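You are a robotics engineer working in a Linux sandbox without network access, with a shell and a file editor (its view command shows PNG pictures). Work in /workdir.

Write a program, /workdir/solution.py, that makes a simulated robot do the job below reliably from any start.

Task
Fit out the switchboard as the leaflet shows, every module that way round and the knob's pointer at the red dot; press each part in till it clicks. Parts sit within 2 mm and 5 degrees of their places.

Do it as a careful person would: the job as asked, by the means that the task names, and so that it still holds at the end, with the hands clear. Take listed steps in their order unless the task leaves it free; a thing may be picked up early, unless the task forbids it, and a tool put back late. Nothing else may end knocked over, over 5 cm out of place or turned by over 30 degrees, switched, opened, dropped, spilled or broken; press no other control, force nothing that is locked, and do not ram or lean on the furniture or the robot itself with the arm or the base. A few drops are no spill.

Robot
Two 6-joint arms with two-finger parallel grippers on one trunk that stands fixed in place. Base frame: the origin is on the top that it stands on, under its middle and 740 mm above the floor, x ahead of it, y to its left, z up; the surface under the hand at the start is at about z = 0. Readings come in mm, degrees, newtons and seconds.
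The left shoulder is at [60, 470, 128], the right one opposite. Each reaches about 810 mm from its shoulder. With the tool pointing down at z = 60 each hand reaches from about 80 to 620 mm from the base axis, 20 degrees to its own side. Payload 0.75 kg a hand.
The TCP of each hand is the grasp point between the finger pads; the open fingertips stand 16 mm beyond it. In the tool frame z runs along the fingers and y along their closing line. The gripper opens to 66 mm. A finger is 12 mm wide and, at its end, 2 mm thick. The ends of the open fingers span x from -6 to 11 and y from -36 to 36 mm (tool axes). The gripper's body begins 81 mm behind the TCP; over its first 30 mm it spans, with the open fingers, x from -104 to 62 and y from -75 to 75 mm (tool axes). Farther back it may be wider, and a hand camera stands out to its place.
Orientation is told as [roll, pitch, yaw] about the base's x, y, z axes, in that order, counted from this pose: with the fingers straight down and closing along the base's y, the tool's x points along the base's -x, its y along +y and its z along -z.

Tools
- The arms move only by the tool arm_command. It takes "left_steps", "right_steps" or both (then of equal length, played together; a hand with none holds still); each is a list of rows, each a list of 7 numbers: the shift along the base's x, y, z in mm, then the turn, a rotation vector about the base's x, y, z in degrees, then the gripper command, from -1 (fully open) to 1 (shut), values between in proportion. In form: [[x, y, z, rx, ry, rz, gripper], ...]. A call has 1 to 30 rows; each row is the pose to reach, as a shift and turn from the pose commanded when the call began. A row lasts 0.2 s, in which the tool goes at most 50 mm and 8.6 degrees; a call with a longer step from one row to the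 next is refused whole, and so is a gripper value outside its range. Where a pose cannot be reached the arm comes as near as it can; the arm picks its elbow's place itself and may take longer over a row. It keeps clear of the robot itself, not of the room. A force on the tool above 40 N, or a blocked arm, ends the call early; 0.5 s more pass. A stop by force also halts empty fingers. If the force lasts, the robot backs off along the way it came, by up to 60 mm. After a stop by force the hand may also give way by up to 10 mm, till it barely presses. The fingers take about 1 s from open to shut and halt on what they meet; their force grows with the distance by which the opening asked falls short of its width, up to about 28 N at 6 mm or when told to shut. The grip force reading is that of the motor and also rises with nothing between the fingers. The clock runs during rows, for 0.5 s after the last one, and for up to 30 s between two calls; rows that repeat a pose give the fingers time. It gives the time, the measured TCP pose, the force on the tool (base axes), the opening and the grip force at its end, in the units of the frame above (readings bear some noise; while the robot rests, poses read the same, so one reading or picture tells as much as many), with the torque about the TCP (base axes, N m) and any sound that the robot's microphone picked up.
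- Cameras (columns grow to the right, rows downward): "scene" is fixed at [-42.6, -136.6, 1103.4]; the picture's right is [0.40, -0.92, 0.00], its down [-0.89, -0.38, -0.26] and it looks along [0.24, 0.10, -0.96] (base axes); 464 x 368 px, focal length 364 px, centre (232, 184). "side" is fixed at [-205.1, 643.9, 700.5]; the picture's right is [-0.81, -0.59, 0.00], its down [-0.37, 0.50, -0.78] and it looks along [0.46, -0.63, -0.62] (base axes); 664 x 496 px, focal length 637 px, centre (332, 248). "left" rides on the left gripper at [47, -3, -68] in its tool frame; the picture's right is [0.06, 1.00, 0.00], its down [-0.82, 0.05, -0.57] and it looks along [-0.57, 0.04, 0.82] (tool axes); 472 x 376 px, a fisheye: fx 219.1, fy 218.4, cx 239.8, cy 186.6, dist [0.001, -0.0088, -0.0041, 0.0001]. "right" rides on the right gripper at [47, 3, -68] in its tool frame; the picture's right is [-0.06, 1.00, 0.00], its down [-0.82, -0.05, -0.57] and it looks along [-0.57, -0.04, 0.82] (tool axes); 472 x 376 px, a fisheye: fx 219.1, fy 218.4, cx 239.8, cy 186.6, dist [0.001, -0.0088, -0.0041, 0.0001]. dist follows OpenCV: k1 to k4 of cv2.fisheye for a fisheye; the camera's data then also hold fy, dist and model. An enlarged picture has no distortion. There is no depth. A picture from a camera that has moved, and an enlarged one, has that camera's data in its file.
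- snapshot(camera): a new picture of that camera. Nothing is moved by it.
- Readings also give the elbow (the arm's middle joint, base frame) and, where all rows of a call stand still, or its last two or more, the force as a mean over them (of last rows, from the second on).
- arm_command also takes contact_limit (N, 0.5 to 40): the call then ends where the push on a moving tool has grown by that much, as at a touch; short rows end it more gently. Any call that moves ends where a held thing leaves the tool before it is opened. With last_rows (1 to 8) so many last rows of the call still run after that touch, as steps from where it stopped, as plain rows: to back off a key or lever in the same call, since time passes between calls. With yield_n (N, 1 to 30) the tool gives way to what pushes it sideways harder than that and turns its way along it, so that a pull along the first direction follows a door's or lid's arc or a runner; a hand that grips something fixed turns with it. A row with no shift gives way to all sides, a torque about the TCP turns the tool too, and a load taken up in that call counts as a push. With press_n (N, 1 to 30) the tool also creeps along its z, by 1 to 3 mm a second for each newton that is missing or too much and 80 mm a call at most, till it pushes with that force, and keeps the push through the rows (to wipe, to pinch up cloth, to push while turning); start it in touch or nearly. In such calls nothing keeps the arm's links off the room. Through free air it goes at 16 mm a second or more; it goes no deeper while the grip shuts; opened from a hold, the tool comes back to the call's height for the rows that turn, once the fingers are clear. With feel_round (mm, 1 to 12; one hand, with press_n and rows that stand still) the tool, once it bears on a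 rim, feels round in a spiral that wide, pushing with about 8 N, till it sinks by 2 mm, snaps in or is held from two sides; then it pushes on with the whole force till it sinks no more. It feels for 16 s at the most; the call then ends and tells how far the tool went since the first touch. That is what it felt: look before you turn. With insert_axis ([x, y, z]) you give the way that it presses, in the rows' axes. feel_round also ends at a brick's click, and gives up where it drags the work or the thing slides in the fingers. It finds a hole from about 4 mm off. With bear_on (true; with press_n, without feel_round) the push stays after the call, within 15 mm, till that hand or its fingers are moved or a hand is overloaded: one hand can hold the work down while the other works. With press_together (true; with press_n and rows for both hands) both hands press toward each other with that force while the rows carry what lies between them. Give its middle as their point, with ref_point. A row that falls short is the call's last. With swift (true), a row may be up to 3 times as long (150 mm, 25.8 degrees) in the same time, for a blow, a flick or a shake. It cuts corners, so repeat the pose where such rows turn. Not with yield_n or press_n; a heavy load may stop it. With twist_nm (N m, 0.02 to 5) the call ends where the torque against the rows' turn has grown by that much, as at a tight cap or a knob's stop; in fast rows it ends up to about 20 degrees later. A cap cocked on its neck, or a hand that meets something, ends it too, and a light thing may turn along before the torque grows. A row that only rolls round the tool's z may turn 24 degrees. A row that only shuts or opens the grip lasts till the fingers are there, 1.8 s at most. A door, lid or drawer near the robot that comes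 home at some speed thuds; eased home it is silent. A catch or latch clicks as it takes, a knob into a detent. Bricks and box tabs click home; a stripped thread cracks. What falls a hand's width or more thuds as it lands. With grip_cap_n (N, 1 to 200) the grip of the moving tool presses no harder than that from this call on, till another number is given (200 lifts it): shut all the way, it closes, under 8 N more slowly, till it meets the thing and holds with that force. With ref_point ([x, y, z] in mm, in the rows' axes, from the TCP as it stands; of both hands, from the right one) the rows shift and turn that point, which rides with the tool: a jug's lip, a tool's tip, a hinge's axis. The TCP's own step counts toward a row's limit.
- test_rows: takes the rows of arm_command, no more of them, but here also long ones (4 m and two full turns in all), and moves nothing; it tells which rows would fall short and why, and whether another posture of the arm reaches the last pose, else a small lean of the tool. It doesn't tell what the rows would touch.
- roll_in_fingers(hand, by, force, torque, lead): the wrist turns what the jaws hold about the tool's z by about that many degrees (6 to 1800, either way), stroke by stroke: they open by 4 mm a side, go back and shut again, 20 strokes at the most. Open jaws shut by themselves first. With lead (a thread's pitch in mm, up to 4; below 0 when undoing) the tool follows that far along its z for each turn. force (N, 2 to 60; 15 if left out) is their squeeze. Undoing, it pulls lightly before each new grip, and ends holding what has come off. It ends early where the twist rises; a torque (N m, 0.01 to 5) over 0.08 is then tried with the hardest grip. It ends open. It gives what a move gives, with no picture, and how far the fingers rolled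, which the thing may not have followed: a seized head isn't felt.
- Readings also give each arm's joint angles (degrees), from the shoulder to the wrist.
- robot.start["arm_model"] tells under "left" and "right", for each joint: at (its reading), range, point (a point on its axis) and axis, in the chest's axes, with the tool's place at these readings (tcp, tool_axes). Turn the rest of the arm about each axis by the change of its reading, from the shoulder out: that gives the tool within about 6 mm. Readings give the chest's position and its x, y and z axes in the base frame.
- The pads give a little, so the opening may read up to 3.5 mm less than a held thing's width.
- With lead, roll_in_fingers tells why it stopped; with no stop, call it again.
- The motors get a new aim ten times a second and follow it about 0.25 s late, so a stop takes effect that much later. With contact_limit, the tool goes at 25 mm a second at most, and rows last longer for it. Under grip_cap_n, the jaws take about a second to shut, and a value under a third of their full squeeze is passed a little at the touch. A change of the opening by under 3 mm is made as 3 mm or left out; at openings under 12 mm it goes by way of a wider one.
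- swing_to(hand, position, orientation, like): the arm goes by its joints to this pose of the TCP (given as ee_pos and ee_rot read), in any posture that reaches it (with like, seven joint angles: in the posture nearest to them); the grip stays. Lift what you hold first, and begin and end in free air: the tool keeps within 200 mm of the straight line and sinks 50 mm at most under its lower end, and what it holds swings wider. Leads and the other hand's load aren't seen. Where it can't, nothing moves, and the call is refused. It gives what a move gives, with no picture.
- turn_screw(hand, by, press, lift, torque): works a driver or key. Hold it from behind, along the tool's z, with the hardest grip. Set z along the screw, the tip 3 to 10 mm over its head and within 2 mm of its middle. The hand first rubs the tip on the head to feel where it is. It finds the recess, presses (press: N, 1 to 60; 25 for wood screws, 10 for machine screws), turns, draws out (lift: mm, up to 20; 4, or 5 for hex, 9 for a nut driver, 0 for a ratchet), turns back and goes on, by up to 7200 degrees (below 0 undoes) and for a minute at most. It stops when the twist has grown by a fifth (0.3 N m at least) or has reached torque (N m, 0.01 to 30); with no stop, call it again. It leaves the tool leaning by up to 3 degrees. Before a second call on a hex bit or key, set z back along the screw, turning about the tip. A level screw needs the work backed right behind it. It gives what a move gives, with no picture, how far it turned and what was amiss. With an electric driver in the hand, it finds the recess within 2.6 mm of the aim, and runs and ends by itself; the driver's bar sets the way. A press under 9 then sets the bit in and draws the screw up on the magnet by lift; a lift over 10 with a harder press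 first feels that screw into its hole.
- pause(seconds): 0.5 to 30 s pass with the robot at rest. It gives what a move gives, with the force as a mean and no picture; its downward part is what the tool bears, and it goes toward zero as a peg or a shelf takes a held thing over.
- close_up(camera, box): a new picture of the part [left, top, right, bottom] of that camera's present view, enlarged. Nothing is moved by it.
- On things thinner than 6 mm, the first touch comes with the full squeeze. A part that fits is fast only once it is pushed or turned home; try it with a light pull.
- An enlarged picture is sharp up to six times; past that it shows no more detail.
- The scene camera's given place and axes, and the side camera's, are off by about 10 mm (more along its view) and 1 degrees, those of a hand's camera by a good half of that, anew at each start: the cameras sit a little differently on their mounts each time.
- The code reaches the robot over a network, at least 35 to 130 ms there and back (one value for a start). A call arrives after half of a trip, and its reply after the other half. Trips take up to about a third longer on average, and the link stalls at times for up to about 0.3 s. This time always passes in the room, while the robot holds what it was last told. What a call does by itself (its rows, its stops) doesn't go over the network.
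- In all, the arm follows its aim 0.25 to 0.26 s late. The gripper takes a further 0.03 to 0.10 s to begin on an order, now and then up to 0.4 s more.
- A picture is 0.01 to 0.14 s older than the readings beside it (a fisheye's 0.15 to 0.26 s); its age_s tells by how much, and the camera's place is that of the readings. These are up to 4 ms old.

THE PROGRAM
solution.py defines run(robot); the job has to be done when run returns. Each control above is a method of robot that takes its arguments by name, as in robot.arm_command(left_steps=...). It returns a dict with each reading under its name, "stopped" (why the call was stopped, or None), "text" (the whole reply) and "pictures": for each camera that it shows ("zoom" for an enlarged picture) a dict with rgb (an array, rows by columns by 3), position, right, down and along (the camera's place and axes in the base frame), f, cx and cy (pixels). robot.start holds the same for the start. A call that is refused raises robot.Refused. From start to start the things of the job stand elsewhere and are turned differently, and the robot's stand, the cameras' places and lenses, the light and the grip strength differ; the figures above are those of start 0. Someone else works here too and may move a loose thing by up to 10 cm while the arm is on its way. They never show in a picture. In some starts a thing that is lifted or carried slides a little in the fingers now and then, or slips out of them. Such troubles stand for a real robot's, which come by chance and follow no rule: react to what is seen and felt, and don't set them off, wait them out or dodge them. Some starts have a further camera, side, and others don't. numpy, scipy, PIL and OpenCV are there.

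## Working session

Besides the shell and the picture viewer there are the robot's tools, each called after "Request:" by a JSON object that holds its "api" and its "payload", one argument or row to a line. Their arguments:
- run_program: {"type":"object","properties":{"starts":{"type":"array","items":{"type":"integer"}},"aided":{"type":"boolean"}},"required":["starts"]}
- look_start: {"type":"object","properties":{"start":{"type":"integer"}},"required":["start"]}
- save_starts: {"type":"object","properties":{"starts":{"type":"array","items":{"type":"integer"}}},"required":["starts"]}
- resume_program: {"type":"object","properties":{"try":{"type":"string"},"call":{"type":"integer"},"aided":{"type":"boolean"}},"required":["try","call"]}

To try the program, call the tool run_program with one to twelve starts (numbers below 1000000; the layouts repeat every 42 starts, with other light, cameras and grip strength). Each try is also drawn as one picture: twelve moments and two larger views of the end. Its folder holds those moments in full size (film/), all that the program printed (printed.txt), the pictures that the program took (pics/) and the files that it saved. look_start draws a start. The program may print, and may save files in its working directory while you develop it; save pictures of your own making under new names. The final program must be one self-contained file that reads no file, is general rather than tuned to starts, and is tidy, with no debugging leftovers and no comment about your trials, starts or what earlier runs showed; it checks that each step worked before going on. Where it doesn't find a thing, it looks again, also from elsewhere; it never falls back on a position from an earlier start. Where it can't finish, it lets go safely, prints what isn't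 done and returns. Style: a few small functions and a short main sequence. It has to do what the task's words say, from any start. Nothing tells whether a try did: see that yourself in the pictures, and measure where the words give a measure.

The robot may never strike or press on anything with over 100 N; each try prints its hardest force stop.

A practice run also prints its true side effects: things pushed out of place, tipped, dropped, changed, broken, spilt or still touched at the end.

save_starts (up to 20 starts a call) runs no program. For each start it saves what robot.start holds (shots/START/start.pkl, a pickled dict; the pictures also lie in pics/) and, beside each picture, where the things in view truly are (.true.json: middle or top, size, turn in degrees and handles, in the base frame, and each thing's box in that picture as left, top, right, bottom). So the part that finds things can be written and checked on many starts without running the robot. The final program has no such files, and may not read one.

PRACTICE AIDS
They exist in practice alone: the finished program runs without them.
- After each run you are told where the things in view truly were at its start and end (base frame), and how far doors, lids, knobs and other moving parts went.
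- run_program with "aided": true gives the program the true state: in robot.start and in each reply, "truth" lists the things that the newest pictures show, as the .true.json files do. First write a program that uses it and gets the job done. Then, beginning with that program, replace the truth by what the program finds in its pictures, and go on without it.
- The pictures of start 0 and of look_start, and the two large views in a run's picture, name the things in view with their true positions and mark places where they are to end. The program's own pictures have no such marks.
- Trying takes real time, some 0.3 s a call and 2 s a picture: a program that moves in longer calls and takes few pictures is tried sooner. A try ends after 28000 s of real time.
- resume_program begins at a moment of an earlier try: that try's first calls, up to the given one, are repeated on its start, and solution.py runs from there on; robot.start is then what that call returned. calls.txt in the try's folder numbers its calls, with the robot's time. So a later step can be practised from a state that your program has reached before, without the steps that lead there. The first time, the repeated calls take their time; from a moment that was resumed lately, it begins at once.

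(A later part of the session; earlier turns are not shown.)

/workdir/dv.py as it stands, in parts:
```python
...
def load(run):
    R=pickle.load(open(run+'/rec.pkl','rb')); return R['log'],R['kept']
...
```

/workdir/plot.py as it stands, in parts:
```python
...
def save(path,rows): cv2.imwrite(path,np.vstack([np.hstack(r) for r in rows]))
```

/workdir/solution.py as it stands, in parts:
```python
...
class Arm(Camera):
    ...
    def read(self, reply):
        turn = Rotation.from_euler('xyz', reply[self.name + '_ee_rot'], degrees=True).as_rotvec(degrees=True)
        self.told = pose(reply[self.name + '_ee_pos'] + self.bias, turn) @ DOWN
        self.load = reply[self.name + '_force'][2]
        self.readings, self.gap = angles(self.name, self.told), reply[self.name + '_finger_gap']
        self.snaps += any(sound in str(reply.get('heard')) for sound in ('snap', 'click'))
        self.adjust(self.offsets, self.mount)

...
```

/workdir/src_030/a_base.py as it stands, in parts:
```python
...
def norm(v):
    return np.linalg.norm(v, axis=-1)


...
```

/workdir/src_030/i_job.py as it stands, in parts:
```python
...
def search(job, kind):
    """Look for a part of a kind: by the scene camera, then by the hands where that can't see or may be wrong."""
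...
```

```bash
cd /workdir; sed -n 1000,1589p solution.py
```

```text
         ('knob', [raised(bays(1, 3)[0], FACE)]), ('frame', [pose(ROW * Y), pose(-ROW * Y)])]
ON_TABLE, ANY_WAY = (8, 8, 4, 2, 2, 8), (6, 6, 6, 8, 8, 8)


class Part:
    """A loose part; it is `sure` once a hand's camera has had a close look at it."""

    def __init__(self, kind, T, sure=False):
        self.kind, self.T, self.sure, self.tries = kind, T, sure, 0

    @property
    def shape(self):
        return SHAPES[self.kind]

    @property
    def middle(self):
        return carry(self.T, self.shape.middle)


class Job:
    def __init__(self, robot):
        self.robot, self.arms, self.scene = robot, [Arm(robot, side) for side in SIDES], Camera(robot, 'scene')
        self.todo = [(kind, place) for kind, places in STEPS for place in places]
        self.box, self.board, self.leaflet = None, SHAPES['box'], None  # the board is the box with what is fitted
        self.wall = far_edge(View(robot.start['pictures']['scene'])) - 25  # the hands stay short of this x
        self.parts, self.last = [], None  # the loose parts, and the one that was put down last
        self.bare, self.empty = np.zeros(GRID.shape[:2], np.uint8), []  # free cells; spots that proved to hold no part
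        self.goal, self.failed = SAME, []  # the tool pose now aimed at, and those at which something went wrong
        self.dice = np.random.default_rng(0)

    def things(self, without=None):
        """The shapes and poses of the box and the loose parts."""
        loose = [(p.shape, p.T) for p in self.parts if p is not without]
        return loose if self.box is None else [(self.board, self.box)] + loose

    def in_view(self, without=None):
        """The shapes and poses of all known things that a picture may show."""
        hands = [finger for arm in self.arms for finger in arm.fingers()]
        held = [(arm.part.shape, arm.T @ arm.hold) for arm in self.arms if arm.part not in (None, without)]
        leaflet = [] if self.leaflet is None else [(SHAPES['leaflet'], self.leaflet)]
        return self.things(without) + hands + held + leaflet

    def ground(self, margin, without=None):
        tall = [(FEET, SAME)] + ([] if self.leaflet is None else [(STAND, self.leaflet)])
        wall = np.float32(GRID[..., 0] > self.wall) * 2000
        return cv2.dilate(np.maximum(relief(tall + self.things(without)), wall), disc(margin))

    def spare(self, kind):
        """How many more parts of a kind are known than are needed."""
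        known = self.parts + [arm.part for arm in self.arms if arm.part]
        return sum(p.kind == kind for p in known) - sum(k == kind for k, _ in self.todo)

    def forget(self, part):
        self.parts.remove(part)
        self.empty.append(part.middle)


def levelled(box):
    return pose(np.r_[box[:2, 3], DECK], heading(box[:3, 0]) * Z)


def sight_box(job):
    """The box's pose as the scene camera shows it."""
    view = job.scene.look()
    guesses = [(job.board, T) for _, T in lying(['box'], (290, -30, 0), 1, range(0, 360, 8))]
    _, box = max(sweep(view, guesses, [], 260, 6), key=lambda found: found[0])
    close = job.scene.zoom(carry(box, job.board.corners), 25)
    box, share = max((lock([close], job.board, T, [], (15, 15, 20, 1, 1, 6), 0.85, 6) for _, T in twins('box', box)),
                     key=lambda found: found[1])
    if share < 0.5:
        raise Miss('the box is not seen')
    return box


def refind_box(job):
    box = levelled(sight_box(job))
    if (apart(box, job.box) > [4, 2]).any():
        job.box = box


def find_box(job):
    """Find the box and the leaflet with the scene camera."""
    box = sight_box(job)
    job.box = levelled(box)
    job.scene.mend = pose(job.box[:3, 3] - box[:3, 3]) @ job.scene.mend
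    view = job.scene.look()
    guesses = [('leaflet', pose((540, 0, 0), a * Z)) for a in range(-24, 25, 4)]
    score, _, T = ranked(view, guesses, job.things(), 180, 8)[0]
    if score > 20000:
        T, _ = fit([view], SHAPES['leaflet'], T, job.things(), (15, 15, 3, 1, 1, 4), (8, 5, 3))
        job.leaflet = pose(T[:3, 3] * [1, 1, 0], heading(T[:3, 0]) * Z)


def errors_from(arms, sights, box):
    """The joints' offsets, the cameras' mounts and the box's place that explain the sights of the box."""
    def placed(x):
        return stepped(box, np.r_[x[:2], 0, 0, 0, x[2]])

    def residuals(x):
        errors = dict(zip(arms, x[3:].reshape(-1, 12)))
        priors = [x[:3] / [15, 15, 1.5]] + [e / [1.5, 1, 1, 3, 3, 3, 4, 4, 4, 0.6, 0.6, 0.6] for e in errors.values()]
        seen = [tool_at(arm.name, readings + errors[arm][:6]) @ pose(errors[arm][6:9], errors[arm][9:]) @ sight
                for arm, readings, sight in sights]
        return np.concatenate(priors + [step(placed(x), T) / [0.5, 0.5, 0.5, 0.15, 0.15, 0.15] for T in seen])

    x = solve(residuals, np.zeros(3 + 12 * len(arms)), 3)
    for arm, e in zip(arms, x[3:].reshape(-1, 12)):
        arm.adjust(e[:6], pose(e[6:9], e[9:]))
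    return placed(x)


def calibrate(job):
    """Look at the box from several sides to learn where each hand truly is."""
    first, sights = job.box, []
    for arm in sorted(job.arms, key=lambda arm: norm(shoulder(arm.name) - first[:3, 3])):
        for T in (T for _ in range(3) for T in lookouts(job, arm, job.box[:3, 3], 6)):
            count = sum(sight[0] is arm for sight in sights)
            if count >= 6:
                break
            travel(job, arm, T)
            view = arm.look()
            _, box = sweep(view, [(job.board, job.box)], arm.fingers(), 20 if count else 90, 4)[0]
            box, share = lock([view], job.board, box, arm.fingers(), (20, 20, 20, 8, 8, 8), 0.9)
            if share > 0.82:
                sights.append((arm, arm.readings, inv(arm.T @ arm.mount) @ box))
                job.box = errors_from(job.arms, sights, first)
        park(job)
    shift = job.box @ inv(first)
    job.scene.mend = shift @ job.scene.mend
    job.leaflet = None if job.leaflet is None else shift @ job.leaflet


def propped(job, T):
    """A frame's pose; where that is sunk in the board, the pose in which it leans or lies on it."""
    rims = SHAPES['frame'].rims[:, :3]
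    under = cv2.erode(relief([(job.board, job.box)]), disc(3))[cells(carry(T, rims))]
    if (under - carry(T, rims)[:, 2]).max() < 12:
        return T
    height, x, y = linprog(X, -np.c_[np.ones(len(rims)), rims[:, :2]], -under, bounds=(None, None)).x
    return pose(np.r_[T[:2, 3], height], heading(T[:3, 0]) * Z) @ pose(turn=np.degrees(np.arctan([y, -x, 0])))


def lock_frame(job, view, T, others, sigma, good):
    """Like lock, for a loose frame; where it is not as it was thought, it may lie any way."""
    found = lock([view], SHAPES['frame'], T, others, sigma, good, 6)
    if found[1] < good - 0.1 or propped(job, found[0]) is not found[0]:
        return lock([view], SHAPES['frame'], propped(job, found[0]), others, (12, 12, 12, 15, 10, 8), good, 30)
    return found


def identify(job, arm, part):
    """The kind, pose and share that the hand's newest picture gives for what lies at a part's place."""
    others = job.in_view(part)
    if part.kind == 'frame':
        return 'frame', *lock_frame(job, arm.wide, part.T, others, ANY_WAY, 0.85)
    floor, corners = relief([(job.board, job.box)])[cells(part.middle)], carry(part.T, part.shape.corners)
    spot, sigma = np.r_[part.middle[:2], 0], ANY_WAY if floor else ON_TABLE
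    view = arm.zoom(np.r_[corners, corners - 0.5 * floor * Z], 14)
    found = recognise(view, [(part.kind, part.T)], others, 14, sigma)
    rounds = [(lying(SMALL, spot + floor * Z, 6), 0.5)]
    if floor:  # on the box it may also be sunk in a bay, or lie askew
        rounds += [(lying([part.kind], spot + (DECK - DEPTH) * Z, 6), 0.1), (tumbled(part.kind, spot + DECK * Z), 0.1),
                   (tumbled(part.kind, spot + (floor + 15) * Z), 0.5)]
    for guesses, plain in rounds:
        if found[2] < 0.72:
            anyhow = recognise(view, guesses, others, 14, sigma, plain)
            found = anyhow if anyhow[2] > found[2] + 0.05 else found
    return found


def add_lumps(job, camera, centre, radius, least=0.25):
    """Strike off the parts that a camera's newest picture shows to be gone, and add new ones that lie in a circle."""
    view, close = camera.wide, camera is not job.scene
    green = green_cells(view)
    job.bare = green | job.bare * close
    job.parts = [p for p in job.parts if green[cells(carry(p.T, p.shape.rims[:, :3]))].mean() < 0.7]
    taken = (norm(GRID - centre[:2]) > radius) | (norm(GRID) < 45)
    for spot in lumps(view, job.in_view(), taken, least):
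        zoom = camera.zoom(spot + 28 * np.array([X, -X, Y, -Y, Z]), 22)
        guesses = lying(SMALL, spot, 6 if close or job.failed else 3)
        kind, T, share = recognise(zoom, guesses, job.in_view(), 22, ON_TABLE)
        part = Part(kind, settled(kind, T, view.T[:3, 3] - spot), close)
        doubted = close or any(norm(part.middle - other) < 25 for other in job.empty)
        if share > (0.68 if doubted else 0.4) and all(norm(p.middle - part.middle) > 20 for p in job.parts):
            job.parts.append(part)


def survey(job):
    """Bring the list of loose parts up to date with what the scene camera shows."""
    view = job.scene.look()
    for side in (300, -300):
        guesses = lying(['frame'], (330, side, 6), 1, heading(job.box[:3, 0]) + np.arange(-90, 90, 5))
        score, kind, T = ranked(view, guesses, job.in_view(), 400, 3)[0]
        if score > 400 and all(norm(p.middle - T[:3, 3]) > 40 for p in job.parts if p.kind == kind):
            zoom = job.scene.zoom(carry(T, SHAPES[kind].corners), 15)
            T, share = lock_frame(job, zoom, T, job.in_view(), (8, 8, 3, 3, 3, 4), 0.7)
            job.parts += [Part(kind, T)] * int(share > 0.35)
    add_lumps(job, job.scene, np.zeros(3), 1000)


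def survey_box(job, kind):
    """Add a part of the kind if one lies loose on the box."""
    zoom = job.scene.zoom(carry(job.box, job.board.corners), 30)
    _, T, share = recognise(zoom, lying([kind], job.box[:3, 3] + 4 * Z, 6), job.in_view(), 130, ANY_WAY)
    part = Part(kind, T)
    if share > 0.25 and all(norm(part.middle - spot) > 25 for spot in job.empty + [p.middle for p in job.parts]):
        job.parts.append(part)


def look_round(job, arm, spot, radius, without=None, least=0.25):
    """Check the parts about a spot in the hand's newest picture."""
    for part in job.parts:
        near = norm((part.middle - spot)[:2]) < radius + part.shape.radius
        if near and part is not without and arm.wide.shows(arm.wide.pixels(part.middle), 25):
            if not part.sure or fit([arm.wide], part.shape, part.T, job.in_view(part), ON_TABLE, (6, 4, 3))[1] < 0.6:
                kind, T, share = identify(job, arm, part)
                if share > (0.68 if kind == part.kind else 0.85):
                    part.kind, part.T, part.sure = kind, settled(kind, T), True
    add_lumps(job, arm, spot, radius + 50, least)


def search(job, kind):
    """Look for a part of a kind: by the scene camera, then by the hands where that can't see or may be wrong."""
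    park(job)
    job.parts = [p for p in job.parts if job.spare(p.kind) <= 0]
    survey(job)
    unknown = (job.bare == 0) & (job.ground(15) == 0) & (np.abs(GRID - [235, 0]) < [325, 560]).all(-1)
    doubts = [p for p in job.parts if not p.sure]
    spots = [p.middle for p in doubts if job.spare(p.kind) > 0]
    for _ in range(12):
        spots.append(np.r_[GRID.reshape(-1, 2)[cv2.GaussianBlur(np.float32(unknown), (0, 0), 40 / CELL).argmax()], 0])
        unknown[norm(GRID - spots[-1][:2]) < 110] = False
    for spot in spots + [p.middle for p in doubts]:
        if any(p.kind == kind for p in job.parts):
            return
        arm = visit(job, spot)
        if arm:
            look_round(job, arm, spot, 120, least=0.12)
    if not any(p.kind == kind for p in job.parts):
        job.parts, job.empty = [], []
        raise Miss('not found')


# ---------------------------------------------------------------- handling a part

def inspect(job, arm, part):
    """Make sure of a part and its neighbours in the hand's newest picture."""
    kind, T, share = identify(job, arm, part)
    if share < 0.55:
        job.forget(part)
        raise Miss('it is not where it was')
    part.kind, part.T, part.sure, wanted = kind, T, True, part.kind
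    job.parts = [p for p in job.parts if p is part or norm(p.middle - part.middle) > 15]
    look_round(job, arm, part.middle, 60, part)
    if kind != wanted or part not in job.parts:
        raise Miss('it is another part')


def approach(job, part, place):
    """Hover over a part so that it can be taken; gives the first move of its route."""
    looker = None
    for count in range(12):
        try:
            arm, grasp, width, stop = route(job, part, job.box @ place)
        except Miss:
            looker = None if looker else visit(job, part.middle)
            if not looker:
                raise
        else:
            T, arm.opening = part.T @ grasp, opening_for(width)
            if arm is looker and (apart(arm.T, raised(T, HOVER)) < [25, 12]).all():
                if arm.reaches(arm.straight(T)):
                    return arm, grasp, width, stop
                job.failed += [T, T]
                continue
            job.failed += [job.goal] * (count > 2)
            park(job, arm)
            travel(job, arm, raised(T, HOVER))
            arm.look()
            looker = arm
        inspect(job, looker, part)
    raise Miss('no way to take it')


def descend(arm, T, height):
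    """Bring the open hand down to the pose T, the last stretch with care; once more if it ends beside it."""
    aim = T
    for tolerance in (2.4, 2.8, 3.5):
        arm.line(raised(aim, height + 6))
        arm.line(raised(aim, height))
        if not arm.line(aim, contact_limit=18):
            raise Miss('the hand met something on the way down')
        if apart(arm.T, T)[0] < tolerance:
            return
        aim = pose(np.clip(0.6 * step(arm.T, T)[:3], -2, 2)) @ aim
    raise Miss('the hand does not get down to it')


def take(job, part, place):
    """Pick a part up; gives the arm and, if it can't go straight to its place, where to stand it."""
    part.tries += 1
    arm, grasp, width, stop = approach(job, part, place)
    T = job.goal = part.T @ grasp
    top = carry(part.T, part.shape.corners)[:, 2].max() - carry(T, 16 * Z)[2]
    descend(arm, T, min(HOVER - 14, top + 4))
    arm.grip(0)
    if abs(arm.gap + 1 - width) > 3.5:
        arm.grip(opening_for(width))
        raise Miss('it is not gripped well')
    arm.part, arm.hold, arm.width, part.tries = part, inv(arm.T) @ part.T, arm.gap, 0
    job.parts.remove(part)
    job.bare |= np.uint8(norm(GRID - part.T[:2, 3]) < 45 * (part.kind != 'frame'))
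    arm.lift(HOVER)
    if arm.has_lost():
        raise Miss('it has slipped out')
    return arm, stop


def check_hold(job, arm):
    """See how the part sits in the fingers; False if that can't be made out."""
    shape, spread = arm.part.shape, (3, 3, 3, 1, 1, 5) if arm.part.kind == 'knob' else (3, 3, 3, 5, 5, 5)
    if arm.has_lost():
        raise Miss('it has slipped out')
    view, was, others = arm.look(), arm.T @ arm.hold, job.in_view(arm.part)
    if arm.part.kind != 'frame':
        view = arm.zoom(carry(was, shape.corners), 8)
    T, share = lock([view], shape, was, others, spread, 0.75, 5, (14, 8, 5, 3, 3))
    if share < 0.6:
        slid, better = lock([view], shape, was, others, (10, 10, 10, 25, 25, 25), 0.75, 25)
        T, share = (slid, better) if better > share + 0.05 else (T, share)
    if share < 0.4:
        return False
    arm.hold, arm.part.T = inv(arm.T) @ T, T
    if (apart(was, T) > [10, 12]).any():
        raise Miss('it has slid in the fingers')
    return True


def check_box(job, arm):
    """Find the box in the hand's newest picture."""
    others = arm.fingers() + [(p.shape, p.T) for p in job.parts + [arm.part] if p]
    box, share = lock([arm.wide], job.board, job.box, others, (3, 3, 3, 1, 1, 1), 0.8, 5, (8, 5, 3, 3))
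    if share < 0.55:
        raise Miss('the box is not where it was')
    job.box = levelled(box)
    return box


def let_go(job, arm):
    arm.part.T = arm.T @ arm.hold
    job.parts.append(arm.part)
    job.last, arm.part = arm.part, None
    arm.grip(opening_for(arm.width + 1))


def put_down(job, arm, T):
    """Stand the part on the table."""
    travel(job, arm, raised(T @ inv(arm.hold), HOVER))
    check_hold(job, arm)
    tool = T @ inv(arm.hold)
    look_round(job, arm, T[:3, 3], 50)
    if job.ground(6)[cells(carry(T, arm.part.shape.rims[:, :3]))].any() or not arm.reaches(arm.straight(tool)):
        raise Miss('the spot will not do')
    arm.line(raised(tool, HOVER - 8))
    if arm.line(raised(tool, 4), contact_limit=20):
        arm.line(raised(tool, -2))
    elif arm.T[2, 3] > tool[2, 3] + 14:
        raise Miss('the spot is taken')
    let_go(job, arm)
    job.last.T = grounded(job.last.kind, T)
    arm.lift(HOVER)


def line_up(job, arm, place, entry):
    """Bring the part by sight to just over its place; gives the pose of that place."""
    foot = arm.part.shape.corners * [1, 1, 0]
    for k, gap in enumerate((16, 10, 6, 4, 2.5, *(12, 7, 4, 2.5) * 3)):
        if not check_hold(job, arm):
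            raise Miss('it is not seen in the hand')
        goal = check_box(job, arm) @ place
        off = carry(inv(goal) @ arm.part.T, foot) - foot
        aside, askew = norm(off[:, :2]).max(), abs(step(goal, arm.part.T)[5])
        if off[:, 2].max() < entry + 8 and aside < 0.6 + 0.12 * max(k, 3) and askew < 2:
            return goal
        height = gap if gap >= 12 else min(gap, off[:, 2].min() - entry - 1)
        arm.line(raised(goal @ inv(arm.hold), entry + height))
    raise Miss('it is not lined up')


def insert(job, arm, place):
    """Lower the part into its place until it is guided there; gives the pose of that place."""
    entry = dict(knob=11.4, frame=9.5).get(arm.part.kind, BODY)
    travel(job, arm, raised(job.box @ place @ inv(arm.hold), HOVER))
    for _ in range(3):
        goal = line_up(job, arm, place, entry)
        tool = goal @ inv(arm.hold)
        height = arm.T[2, 3] - tool[2, 3]
        for push in (0, 2, 2):
            arm.line(raised(tool, max(min(height, entry) - 7, entry - 15, 0)), push=push)
            before, height = height, arm.T[2, 3] - tool[2, 3]
            if height < max(entry - 9, 2.5) or height > before - 1.5:
                break
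        if height < entry - 5:
            return goal
        arm.line(raised(tool, entry + 22))
    raise Miss('it does not go in')


def bear_down(arm, tool, snaps, most):
    """Push down toward a tool pose, harder and harder, until something snaps."""
    for push in range(4, 62, 4):
        free = arm.line(raised(tool, max(-1, arm.T[2, 3] - tool[2, 3] - 4)), push=push)
        if arm.snaps > snaps or arm.load > most or not free or arm.T[2, 3] < tool[2, 3] - 4:
            return


def press(arm, kind, spot, snaps, most):
    """Press on a part with the fingertips."""
    opening, top = dict(regulator=(20, FACE), knob=(0, 17), frame=(51.5, 8)).get(kind, (0, FACE + 1))
    slant = np.degrees(np.arcsin(np.clip((inv(spot) @ arm.T)[0, 2], -1, 1)))
    facing = min((spot @ turned(Y, -slant) @ turned(Z, a) @ DOWN for a in (0, 180)), key=lambda T: apart(T, arm.T)[1])
    tool = (arm.T if kind == 'knob' else facing).copy()
    tool[:3, 3] = carry(spot, top * Z) - 16 * tool[:3, 2]
    arm.lift(max(1, tool[2, 3] + 26 - arm.T[2, 3]))
    arm.grip(opening)
    for height in (18, 12):
        arm.line(raised(tool, height))
    bear_down(arm, tool, snaps, most)


def misplaced(job, arm, part, place):
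    """Draw the hand back; how far its camera sees a part from its place, in mm and degrees."""
    arm.lift(30)
    arm.grip(66)
    view, shape, share = arm.look(), part.shape, 0
    with suppress(Miss):
        box = check_box(job, arm)
        goal, others = box @ place, arm.fingers() + [(job.board, box)]
        if part.kind != 'frame':
            view = arm.zoom(carry(goal, shape.corners), 8)
        T, share = lock([view], shape, goal, others, (2, 2, 5, 4, 4, 4), 0.75, 6, (14, 8, 5, 3, 3))
    if share < 0.4:
        return np.full(2, np.inf)
    part.T = job.box @ inv(box) @ T
    return apart(goal, T)


def press_home(job, arm, place):
    """Put the held part in and press on its middle, then on its ends, until it snaps."""
    part, snaps = arm.part, arm.snaps
    goal = insert(job, arm, place)
    if part.kind == 'knob':  # it spins freely, so it is pushed on while the fingers still hold it
        bear_down(arm, goal @ inv(arm.hold), snaps, 34)
        arm.line(arm.T)
    let_go(job, arm)
    aside = dict(frame=70 * X, knob=0 * X, regulator=0 * X).get(part.kind, 12 * Y)
    for shift, most in ((0, 34), (1, 34), (-1, 34), (0, 45)):
        if arm.snaps == snaps:
            press(arm, part.kind, goal @ pose(shift * aside), snaps, most)
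        off = misplaced(job, arm, part, place)
        if arm.snaps > snaps or (off > 12).any():
            break
        goal = job.box @ place
    if arm.snaps == snaps and (off > [2, 5]).any():
        raise Miss('it is not in its place')
    if arm.snaps == snaps or off[0] > 5:
        print('Not sure that it is home:', part.kind)


def set_pointer(job, arm, knob, place):
    """Turn the fitted knob until its pointer is seen at the red dot."""
    for _ in range(4):
        goal = job.box @ place
        twist = step(goal, knob.T)[5]
        if abs(twist) < 2:
            return
        arm.grip(opening_for(arm.width))
        with suppress(Miss):
            descend(arm, goal @ inv(arm.hold), 18)
            arm.grip(0)
            arm.line(goal @ turned(Z, -twist - 0.6 * np.sign(twist)) @ inv(goal) @ arm.T)
        arm.grip(opening_for(arm.width))
        knob.T = goal
        misplaced(job, arm, knob, place)
    print('Not sure that the pointer is at the red dot')


def mount(job, arm, place):
    """Fit the held part; from then on it belongs to the board."""
    part = arm.part
    press_home(job, arm, place)
    if part.kind == 'knob':
        set_pointer(job, arm, part, place)
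    job.parts.remove(part)
    job.board = Shape(*job.board.pieces, *[p.moved(place) for p in part.shape.pieces])


# ---------------------------------------------------------------- the job

def choose(job, kind):
    """The part to take next: any on the box, else the least tried, the last put down, the one on that side."""
    for part in [p for p in job.parts if p.tries > 1 and not p.sure]:
        job.forget(part)
    if not any(p.kind == kind for p in job.parts):
        search(job, kind)
    places = [(job.box @ place)[1, 3] for other, place in job.todo if other == kind]
    side = np.mean(places) - places[0]
    return min((p for p in job.parts if p.kind == kind),
               key=lambda p: (p.middle[2] < 32, p.tries // 2, p is not job.last, p.middle[1] * side))


def empty_hands(job):
    for arm in job.arms:
        if arm.part:
            put_down(job, arm, any_stop(job, arm))


def advance(job):
    """Make one move toward having the next part at its place; True once it is there."""
    kind, place = job.todo[0]
    empty_hands(job)
    arm, stop = take(job, choose(job, kind), place)
    if stop is None:
        mount(job, arm, place)
    else:
        put_down(job, arm, stop)
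    return stop is None


def get_clear(job):
    """Lift the hands out of the work and park them."""
    for arm in job.arms:
        if arm.part:
            arm.grip(0)
        if arm.has_lost():
            arm.part = None
            arm.grip(66)
        if arm.T[2, 3] < 120:
            arm.lift(40)
    park(job)


def look_anew(job):
    get_clear(job)
    refind_box(job)
    if len(job.failed) % 6 == 0:
        job.parts = []
    survey(job)
    survey_box(job, job.todo[0][0])


def set_up(job):
    get_clear(job)
    find_box(job)
    calibrate(job)
    survey(job)
    return True


def finish(job):
    get_clear(job)
    empty_hands(job)
    park(job)
    return True


def persist(job, move, mend=None):
    """Make the move until it tells that it is through, mending things after each miss; False if it never does."""
    job.failed, missed = [], False
    for _ in range(25):
        try:
            if missed and mend:
                mend(job)
            missed = False
            if move(job):
                return True
        except (Miss, ValueError, cv2.error, job.robot.Refused):
            job.failed.append(job.goal)
            missed = True
    return False


def run(robot):
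    job = Job(robot)
    if persist(job, set_up):
        while job.todo and persist(job, advance, look_anew):
            job.todo.pop(0)
    persist(job, finish)
    if job.todo:
        print('Not done:', ', '.join(kind for kind, _ in job.todo))
```

View /workdir/runs/030_start134/film.png

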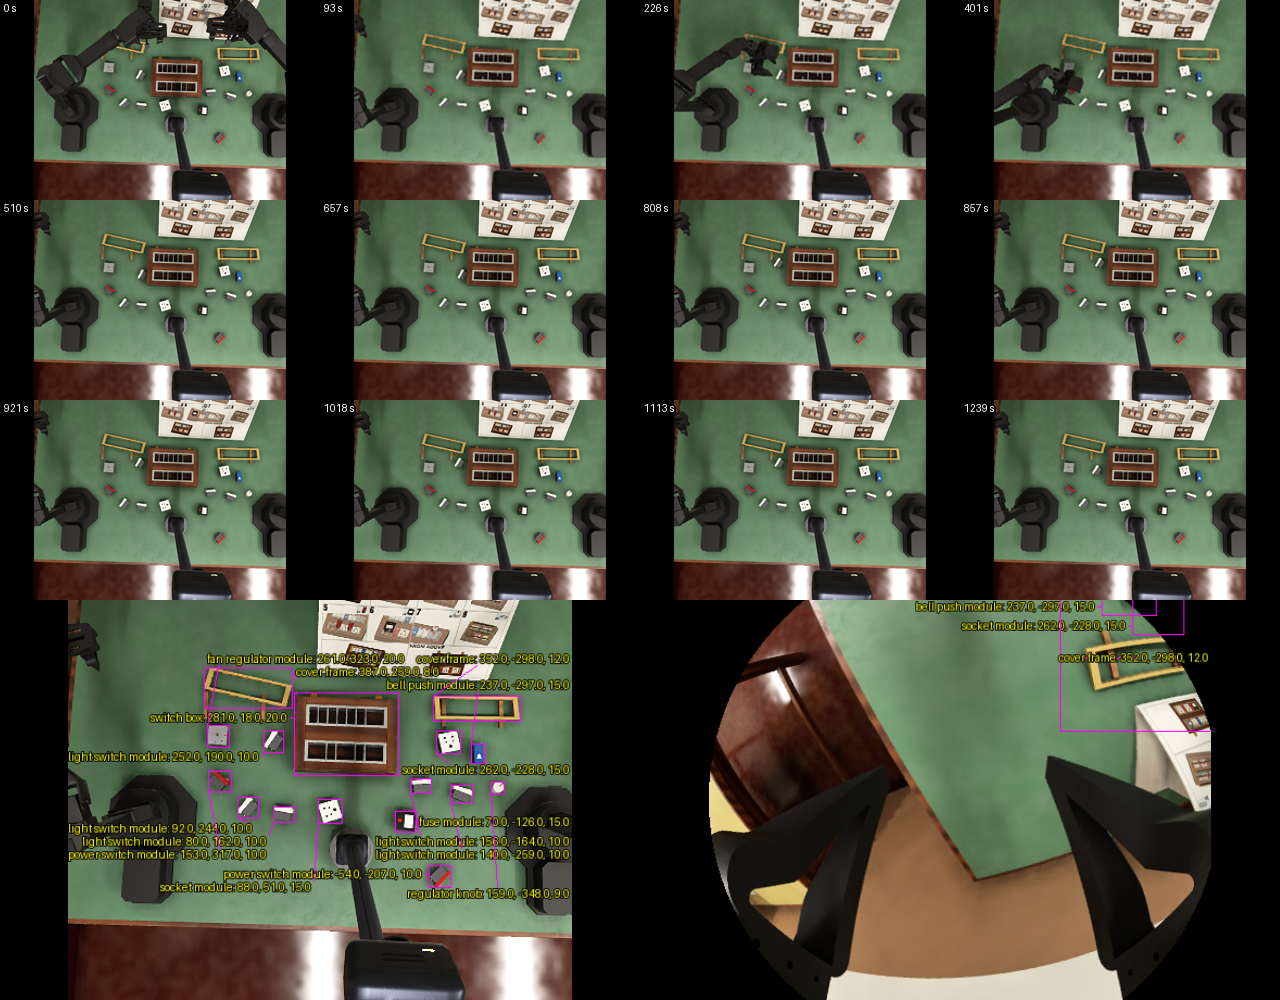

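```bash
cd /workdir; head -70 runs/030_start134/calls.txt | cut -c1-220; ls runs/030_start134/pics | head -60; cat make.sh; cat replay.py
```

```text
1 0.2 s test_rows
2 4.7 s arm_command
3 4.8 s test_rows
4 9.1 s arm_command
5 9.2 s snapshot
6 9.5 s close_up
7 9.7 s snapshot
8 10.1 s test_rows
9 16.7 s arm_command
10 16.9 s snapshot
11 17.1 s test_rows
12 20.6 s arm_command
13 20.7 s snapshot
14 21.0 s test_rows
15 25.4 s arm_command
16 25.6 s snapshot
17 25.8 s test_rows
18 31.3 s arm_command
19 31.4 s snapshot
20 31.7 s test_rows
21 34.8 s arm_command
22 34.9 s snapshot
23 35.1 s test_rows
24 39.6 s arm_command
25 39.8 s snapshot
26 40.2 s test_rows
27 45.6 s arm_command
28 49.1 s arm_command
29 49.4 s test_rows
30 54.7 s arm_command
31 59.0 s arm_command
32 59.1 s snapshot
33 59.4 s test_rows
34 62.0 s arm_command
35 62.2 s snapshot
36 62.5 s test_rows
37 67.4 s arm_command
38 67.5 s snapshot
39 67.9 s test_rows
40 71.3 s arm_command
41 71.5 s snapshot
42 71.8 s test_rows
43 75.9 s arm_command
44 76.0 s snapshot
45 76.4 s test_rows
46 80.9 s arm_command
47 81.0 s snapshot
48 81.6 s test_rows
49 87.5 s arm_command
50 87.6 s snapshot
51 88.0 s close_up
52 88.5 s close_up
53 88.8 s close_up
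54 90.3 s close_up
55 91.9 s close_up
56 93.4 s close_up
57 94.9 s close_up
58 96.2 s close_up
59 98.5 s close_up
60 99.9 s close_up
61 102.6 s close_up
62 104.1 s close_up
63 106.1 s close_up
64 107.7 s close_up
65 109.9 s close_up
66 111.1 s close_up
67 112.4 s close_up
68 114.5 s close_up
69 117.2 s test_rows
70 123.0 s arm_command
000_left.json
000_left.png
000_right.json
000_right.png
000_scene.json
000_scene.png
000_side.json
000_side.png
006_scene.json
006_scene.png
007_zoom.json
007_zoom.png
008_scene.json
008_scene.png
012_left.json
012_left.png
015_left.json
015_left.png
019_left.json
019_left.png
023_left.json
023_left.png
026_left.json
026_left.png
030_left.json
030_left.png
039_right.json
039_right.png
043_right.json
043_right.png
047_right.json
047_right.png
050_right.json
050_right.png
054_right.json
054_right.png
057_right.json
057_right.png
062_scene.json
062_scene.png
063_zoom.json
063_zoom.png
064_zoom.json
064_zoom.png
065_zoom.json
065_zoom.png
066_zoom.json
066_zoom.png
067_zoom.json
067_zoom.png
068_zoom.json
068_zoom.png
070_zoom.json
070_zoom.png
071_zoom.json
071_zoom.png
072_zoom.json
072_zoom.png
074_zoom.json
074_zoom.png
#!/bin/bash
# make.sh dev | final
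cd /workdir
if [ "$1" = final ]; then cat src/*.py | grep -v '#dev' > solution.py; else cat src/*.py rec.py > solution.py; fi
python3 -c "import solution" && wc -l solution.py
"""replay.py run : run the recorded program against its recorded replies; pickle the job's state at each MISS"""
import sys, pickle, cv2, numpy as np, os, copy
run=sys.argv[1]; L=pickle.load(open(f'runs/{run}/rec.pkl','rb'))['log']
src=open(f'runs/{run}/solution.py' if os.path.exists(f'runs/{run}/solution.py') else 'solution.py').read().split('# ---- dev only'); src=src[0]+''.join('#'+x for x in src[2:])
import traceback; N=dict(sys=sys,traceback=traceback); exec(src,N); states=[]; J=[None]
class End(Exception): pass
class R:
    start=L[0][2]; i=0
    class Refused(Exception): pass
    def __getattr__(s,name):
        def call(**kw):
            R.i+=1
            if R.i>=len(L) or R.i>int(sys.argv[2]): raise End()
            n,k,r=L[R.i]
            if n!=name: print('diverged at',R.i,n,name); raise End()
            r=dict(r); r['pictures']={c:{**p,'rgb':cv2.imdecode(p['rgb'],1)} for c,p in r['pictures'].items()}; return r
        return call
def snap(why):
    j=J[0]; states.append(dict(call=R.i,why=why,box=j.box,leaflet=j.leaflet,bare=j.bare.copy(),parts=[(p.kind,p.T) for p in j.parts],todo=list(j.todo),mend=j.scene.mend,
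      arms=[dict(q=a.q,T=a.T,offsets=a.offsets,mount=a.mount,hold=a.hold,part=a.part and a.part.kind,gap=a.gap) for a in j.arms]))
def note(*a):
    if a[0] in('MISS','FITTED'): snap(' '.join(map(str,a)))
N['note']=note; N['keep']=lambda **k:None
init=N['Job'].__init__
def init2(s,r): init(s,r); J[0]=s
N['Job'].__init__=init2
try: N['run'](R())
except End: pass
pickle.dump(states,open(f'runs/{run}/states.pkl','wb')); print(run,[(s['call'],s['why'][:14]) for s in states if 'MISS' in s['why']])
```

```bash
cd /workdir; python3 - <<'E'
from PIL import Image, ImageDraw
import glob
d='runs/030_start134/pics/'
names=['006_scene','008_scene','012_left','015_left','019_left','023_left','026_left','030_left','039_right','043_right','047_right','050_right','054_right','057_right','062_scene']
W,H=380,300
im=Image.new('RGB',(W*5,H*3))
for i,n in enumerate(names):
    a=Image.open(d+n+'.png').convert('RGB').resize((W,H)); ImageDraw.Draw(a).text((4,4),n,fill=(255,255,0)); im.paste(a,(W*(i%5),H*(i//5)))
im.save('v/c134.png')
E
cat src/i_job.py | sed -n 55,135p; cat rec.py
```

```text
        return cv2.dilate(np.maximum(relief(tall + self.things(without)), wall), disc(margin))

    def spare(self, kind):
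        """How many more parts of a kind are known than are needed."""
        known = self.parts + [arm.part for arm in self.arms if arm.part]
        return sum(p.kind == kind for p in known) - sum(k == kind for k, _ in self.todo)

    def forget(self, part):
        self.parts.remove(part)
        self.empty.append(part.middle)


def levelled(box):
    return pose(np.r_[box[:2, 3], DECK], heading(box[:3, 0]) * Z)


def sight_box(job):
    """The box's pose as the scene camera shows it."""
    view = job.scene.look()
    guesses = [(job.board, T) for _, T in lying(['box'], (290, -30, 0), 1, range(0, 360, 8))]
    _, box = max(sweep(view, guesses, [], 260, 6), key=lambda found: found[0])
    close = job.scene.zoom(carry(box, job.board.corners), 25)
    box, share = max((lock([close], job.board, T, [], (15, 15, 20, 1, 1, 6), 0.85, 6) for _, T in twins('box', box)),
                     key=lambda found: found[1])
    note('box', box[:3, 3], heading(box[:3, 0]), share)  #dev
    if share < 0.5:
        raise Miss('the box is not seen')
    return box


def refind_box(job):
    box = levelled(sight_box(job))
    if (apart(box, job.box) > [4, 2]).any():
        job.box = box


def find_box(job):
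    """Find the box and the leaflet with the scene camera."""
    box = sight_box(job)
    job.box = levelled(box)
    job.scene.mend = pose(job.box[:3, 3] - box[:3, 3]) @ job.scene.mend
    view = job.scene.look()
    guesses = [('leaflet', pose((540, 0, 0), a * Z)) for a in range(-24, 25, 4)]
    score, _, T = ranked(view, guesses, job.things(), 180, 8)[0]
    if score > 20000:
        T, _ = fit([view], SHAPES['leaflet'], T, job.things(), (15, 15, 3, 1, 1, 4), (8, 5, 3))
        job.leaflet = pose(T[:3, 3] * [1, 1, 0], heading(T[:3, 0]) * Z)
        keep(what='leaflet', T=T, cam=job.scene.zoom(carry(T, SHAPES['leaflet'].corners), 5).T)  #dev


def errors_from(arms, sights, box):
    """The joints' offsets, the cameras' mounts and the box's place that explain the sights of the box."""
    def placed(x):
        return stepped(box, np.r_[x[:2], 0, 0, 0, x[2]])

    def residuals(x):
        errors = dict(zip(arms, x[3:].reshape(-1, 12)))
        priors = [x[:3] / [15, 15, 1.5]] + [e / [1.5, 1, 1, 3, 3, 3, 4, 4, 4, 0.6, 0.6, 0.6] for e in errors.values()]
        seen = [tool_at(arm.name, readings + errors[arm][:6]) @ pose(errors[arm][6:9], errors[arm][9:]) @ sight
                for arm, readings, sight in sights]
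        return np.concatenate(priors + [step(placed(x), T) / [0.5, 0.5, 0.5, 0.15, 0.15, 0.15] for T in seen])

    x = solve(residuals, np.zeros(3 + 12 * len(arms)), 3)
    for arm, e in zip(arms, x[3:].reshape(-1, 12)):
        arm.adjust(e[:6], pose(e[6:9], e[9:]))
    return placed(x)


def calibrate(job):
    """Look at the box from several sides to learn where each hand truly is."""
    first, sights = job.box, []
    for arm in sorted(job.arms, key=lambda arm: norm(shoulder(arm.name) - first[:3, 3])):
        for T in (T for _ in range(3) for T in lookouts(job, arm, job.box[:3, 3], 6)):
            count = sum(sight[0] is arm for sight in sights)
            if count >= 6:
                break
            travel(job, arm, T)
            view = arm.look()
            _, box = sweep(view, [(job.board, job.box)], arm.fingers(), 20 if count else 90, 4)[0]
            box, share = lock([view], job.board, box, arm.fingers(), (20, 20, 20, 8, 8, 8), 0.9)
            note('  sight', arm.name, round(float(share), 2), step(job.box, box))  #dev


# ---- dev only: record every call
import pickle, sys, time, traceback
np.set_printoptions(precision=2, suppress=True, linewidth=200)
class Rec:
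    def __init__(s, robot):
        s.r=robot; s.start=robot.start; s.Refused=robot.Refused; s.log=[('start',{},robot.start)]
    def __getattr__(s, name):
        f=getattr(s.r,name)
        def call(**kw):
            r=f(**kw); r2=dict(r); r2['pictures']={k:{**p,'rgb':cv2.imencode('.png',p['rgb'])[1]} for k,p in r['pictures'].items()}; s.log.append((name,kw,r2)); return r
        return call
NOTES=[]; KEPT=[]; REC=[None]
def note(*a):
    line=f'{len(REC[0].log)-1 if REC[0] else 0:4d} '+' '.join(f'{x:.2f}' if isinstance(x,(float,np.floating)) else str(x) for x in a); NOTES.append(line)
    if not REC[0]: print(line)
def keep(**k): KEPT.append(dict(call=len(REC[0].log)-1 if REC[0] else 0,**k))
_run=run
def run(robot):
    REC[0]=r=Rec(robot); t=time.time(); c=time.process_time()
    try: _run(r)
    except Exception: NOTES.append(traceback.format_exc()); print(NOTES[-1][-600:])
    finally:
        open('notes.txt','w').write('\n'.join(NOTES)+'\n'); pickle.dump(dict(log=r.log,kept=KEPT),open('rec.pkl','wb'))
        print('real',round(time.time()-t),'cpu',round(time.process_time()-c),'fitted',sum('FITTED' in n for n in NOTES),'misses',sum('MISS' in n for n in NOTES))
```

View /workdir/v/c134.png

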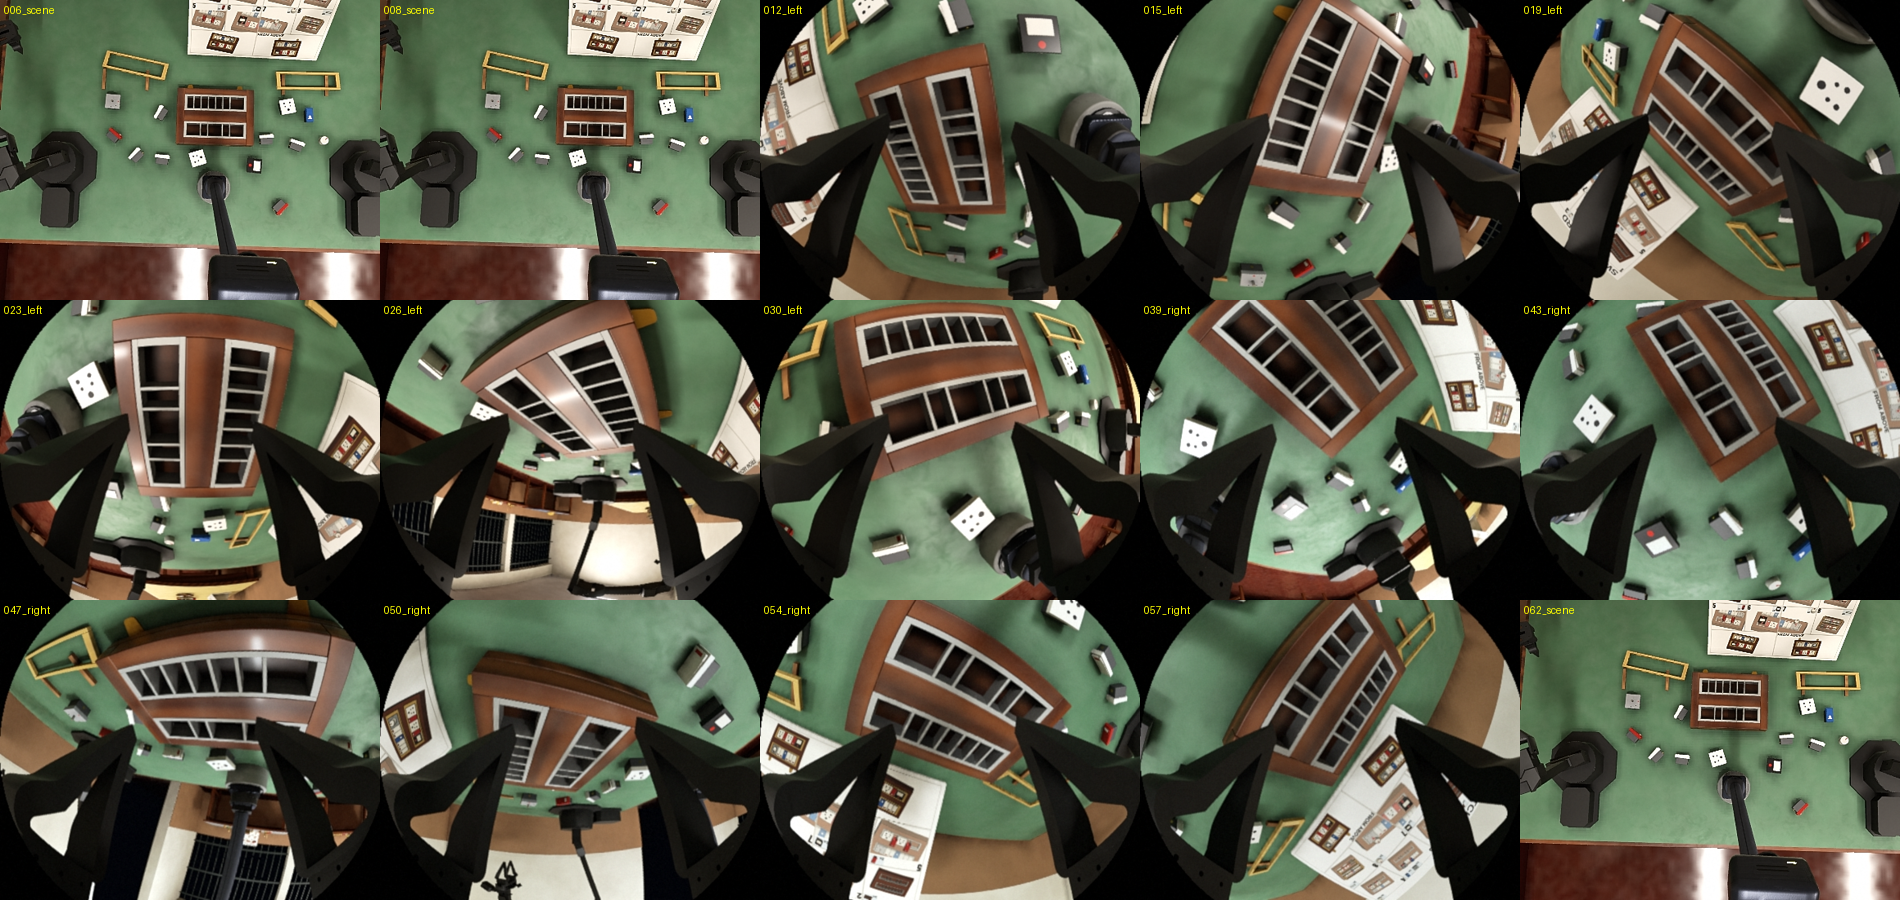

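```bash
cd /workdir; python3 - <<'E'
import glob,re,numpy as np
rows=[];cnt=[]
for f in sorted(glob.glob('runs/02[2-9]_*/notes.txt')):
    c={'left':0,'right':0}; 
    for l in open(f):
        m=re.search(r'sight (\w+) ([\d.]+) \[(.*)\]',l)
        if m:
            v=np.array(m.group(3).split(),float); s=float(m.group(2))
            if s>0.82:
                rows.append((c[m.group(1)],np.linalg.norm(v[:3]),np.linalg.norm(v[3:]),f)); c[m.group(1)]+=1
    cnt.append((c['left'],c['right']))
for k in range(6):
    r=sorted([x for x in rows if x[0]==k],key=lambda x:-x[1]); a=np.array([x[1:3] for x in r])
    print(k,len(r),np.percentile(a[:,0],[50,90,99,100]).round(1),np.percentile(a[:,1],[50,90,99,100]).round(1),[(round(x[1]),x[3][5:-10]) for x in r[:4]])
import collections; print(collections.Counter(cnt))
E
grep -h " box " runs/026_*/notes.txt | head -30; sed -n 135,150p src/i_job.py; grep -n "def set_up" -A8 src/j_handle.py
```

```text
0 108 [17.3 28.1 39.  55.1] [3.2 5.8 7.5 8. ] [(55, '023_start71'), (39, '026_start83'), (39, '027_start94'), (35, '027_start91')]
1 108 [ 5.8 14.6 20.8 30.2] [0.8 1.9 2.7 2.9] [(30, '023_start70'), (21, '026_start79'), (20, '026_start82'), (19, '022_start59')]
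2 108 [ 3.1  6.3 12.  12.8] [0.5 0.9 1.1 1.6] [(13, '022_start56'), (12, '022_start54'), (11, '026_start61'), (11, '022_start61')]
3 108 [ 1.3  5.   9.2 10.4] [0.3 0.7 1.2 1.3] [(10, '026_start61'), (9, '022_start61'), (8, '028_start95'), (7, '026_start60')]
4 108 [0.8 1.8 3.2 3.3] [0.2 0.4 0.6 1. ] [(3, '027_start90'), (3, '027_start81'), (3, '022_start54'), (3, '026_start86')]
5 108 [0.7 1.6 2.6 2.7] [0.2 0.4 0.7 0.9] [(3, '022_start54'), (3, '022_start62'), (2, '022_start56'), (2, '028_start95')]
Counter({(6, 6): 54})
   6 box [311.66 -49.32  42.29] -89.28 1.00
  77 box [294.16 -49.08  40.11] -89.92 1.00
  80   on box light [439.  31.  50.] 87 0.00
 117   box 0.91 [-0.22  0.51  0.18 -0.16  0.05  0.02]
 120   box 0.93 [-0.08 -0.03  0.12 -0.2   0.13  0.01]
 123   box 0.92 [ 0.16  0.15  0.39 -0.21  0.1   0.03]
 126   box 0.92 [-0.13  0.16  0.15 -0.06 -0.07 -0.19]
 129   box 0.91 [ 0.16 -0.14  0.66 -0.22  0.15  0.17]
 132   box 0.92 [ 0.06  0.04 -0.2  -0.22  0.09 -0.  ]
 145   box 0.95 [-0.   -0.19  0.53 -0.24  0.2  -0.05]
 181   box 0.93 [ 0.13 -0.07  0.37 -0.19  0.28 -0.09]
 184   box 0.95 [-0.1   0.45 -0.01 -0.11  0.25 -0.02]
 187   box 0.94 [-0.01 -0.29  0.61 -0.11  0.19  0.01]
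 190   box 0.95 [ 0.16 -0.04  0.61 -0.12  0.16  0.01]
 193   box 0.95 [ 0.14  0.42  0.5  -0.1   0.19 -0.  ]
 210   box 0.97 [-0.08 -0.58  0.35 -0.12  0.15  0.03]
 266   box 0.95 [-0.02  0.04 -0.02 -0.05  0.14 -0.02]
 269   box 0.94 [ 0.16  0.02  0.43 -0.14  0.18  0.01]
 272   box 0.94 [ 0.07 -0.03  0.47 -0.12  0.15 -0.01]
 275   box 0.95 [-0.05 -0.04  0.53 -0.11  0.1   0.01]
 278   box 0.94 [ 0.23 -0.04  0.55 -0.14  0.11  0.02]
 281   box 0.94 [-0.08  0.03  0.56 -0.21  0.07  0.01]
 284   box 0.95 [ 0.   -0.11  1.07 -0.18  0.1  -0.05]
 287   box 0.95 [-0.24 -0.37  0.6  -0.14  0.12  0.03]
 290   box 0.94 [ 0.11  0.31  0.27 -0.11  0.12  0.  ]
 305   box 0.98 [ 0.2   0.04  0.82 -0.15  0.16 -0.  ]
 363   box 0.97 [-0.62 -0.28  0.96  0.17 -0.33  0.01]
 366   box 0.97 [-0.46  0.04  0.91  0.17 -0.3   0.02]
 369   box 0.96 [ 0.31 -0.17  0.88  0.19 -0.31 -0.02]
 372   box 0.97 [ 0.13  0.29  1.05  0.21 -0.31 -0.02]
            note('  sight', arm.name, round(float(share), 2), step(job.box, box))  #dev
            if share > 0.82:
                sights.append((arm, arm.readings, inv(arm.T @ arm.mount) @ box))
                job.box = errors_from(job.arms, sights, first)
        park(job)
    shift = job.box @ inv(first)
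    job.scene.mend = shift @ job.scene.mend
    job.leaflet = None if job.leaflet is None else shift @ job.leaflet
    note('calibrated', job.box[:3, 3], heading(job.box[:3, 0]), *[np.r_[a.offsets, step(SAME, a.mount)] for a in job.arms])  #dev


def propped(job, T):
    """A frame's pose; where that is sunk in the board, the pose in which it leans or lies on it."""
    rims = SHAPES['frame'].rims[:, :3]
    under = cv2.erode(relief([(job.board, job.box)]), disc(3))[cells(carry(T, rims))]
    if (under - carry(T, rims)[:, 2]).max() < 12:
327:def set_up(job):
328-    get_clear(job)
329-    find_box(job)
330-    calibrate(job)
331-    survey(job)
332-    return True
333-
334-
335-def finish(job):
```

```bash
cd /workdir; nproc; ls runs/02[2-9]_*/solution.py | wc -l; cat > t21.py <<'E'
import sys, pickle, cv2, numpy as np, os, traceback, glob
from multiprocessing import Pool
def one(run):
    cv2.setNumThreads(1)
    L=pickle.load(open(f'{run}/rec.pkl','rb'))['log'][:70]
    src=open(f'{run}/solution.py').read().split('# ---- dev only')[0]
    N=dict(sys=sys,traceback=traceback); exec(src,N); out=[]
    class End(BaseException): pass
    class R:
        start=L[0][2]; i=0
        class Refused(Exception): pass
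        def __getattr__(s,name):
            def call(**kw):
                R.i+=1
                if R.i>=len(L): raise End()
                n,k,r=L[R.i]
                if n!=name: raise End()
                r=dict(r); r['pictures']={c:{**p,'rgb':cv2.imdecode(p['rgb'],1)} for c,p in r['pictures'].items()}; return r
            return call
    N['note']=lambda *a:None; N['keep']=lambda **k:None
    ef=N['errors_from']
    def ef2(arms,sights,box):
        out[:]=[[(a.name,r,s) for a,r,s in sights],box]
        if len(sights)==12: raise End()
        return ef(arms,sights,box)
    N['errors_from']=ef2
    try: N['run'](R())
    except End: pass
    return run,out
if __name__=='__main__':
    runs=[os.path.dirname(f) for f in sorted(glob.glob('runs/02[2-9]_*/solution.py')) if os.path.exists(os.path.dirname(f)+'/rec.pkl')]
    with Pool(os.cpu_count()) as p: res=p.map(one,runs,1)
    pickle.dump(res,open('sights.pkl','wb')); print([(r[5:],len(o[0]) if o else 0) for r,o in res])
E
OMP_NUM_THREADS=1 OPENBLAS_NUM_THREADS=1 timeout 570 python3 t21.py
```

```text
2
56
[('022_start54', 12), ('022_start55', 12), ('022_start56', 12), ('022_start57', 12), ('022_start58', 12), ('022_start59', 12), ('022_start61', 12), ('022_start62', 12), ('022_start63', 12), ('022_start64', 12), ('022_start65', 12), ('022_start66', 12), ('023_start67', 12), ('023_start68', 12), ('023_start69', 12), ('023_start70', 12), ('023_start71', 12), ('023_start72', 12), ('023_start73', 12), ('023_start74', 12), ('023_start75', 12), ('023_start76', 12), ('023_start77', 12), ('023_start78', 12), ('026_start60', 12), ('026_start61', 12), ('026_start79', 12), ('026_start80', 12), ('026_start81', 12), ('026_start82', 12), ('026_start83', 12), ('026_start84', 12), ('026_start85', 12), ('026_start86', 12), ('026_start89',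 12), ('026_start96', 12), ('027_start81', 12), ('027_start87', 12), ('027_start88', 12), ('027_start90', 12), ('027_start91', 12), ('027_start92', 12), ('027_start93', 12), ('027_start94', 12), ('028_start87', 12), ('028_start88', 12), ('028_start91', 12), ('028_start92', 12), ('028_start93', 12), ('028_start95', 12), ('028_start97', 12), ('029_start92', 12), ('029_start93', 12), ('029_start95', 12)]
```

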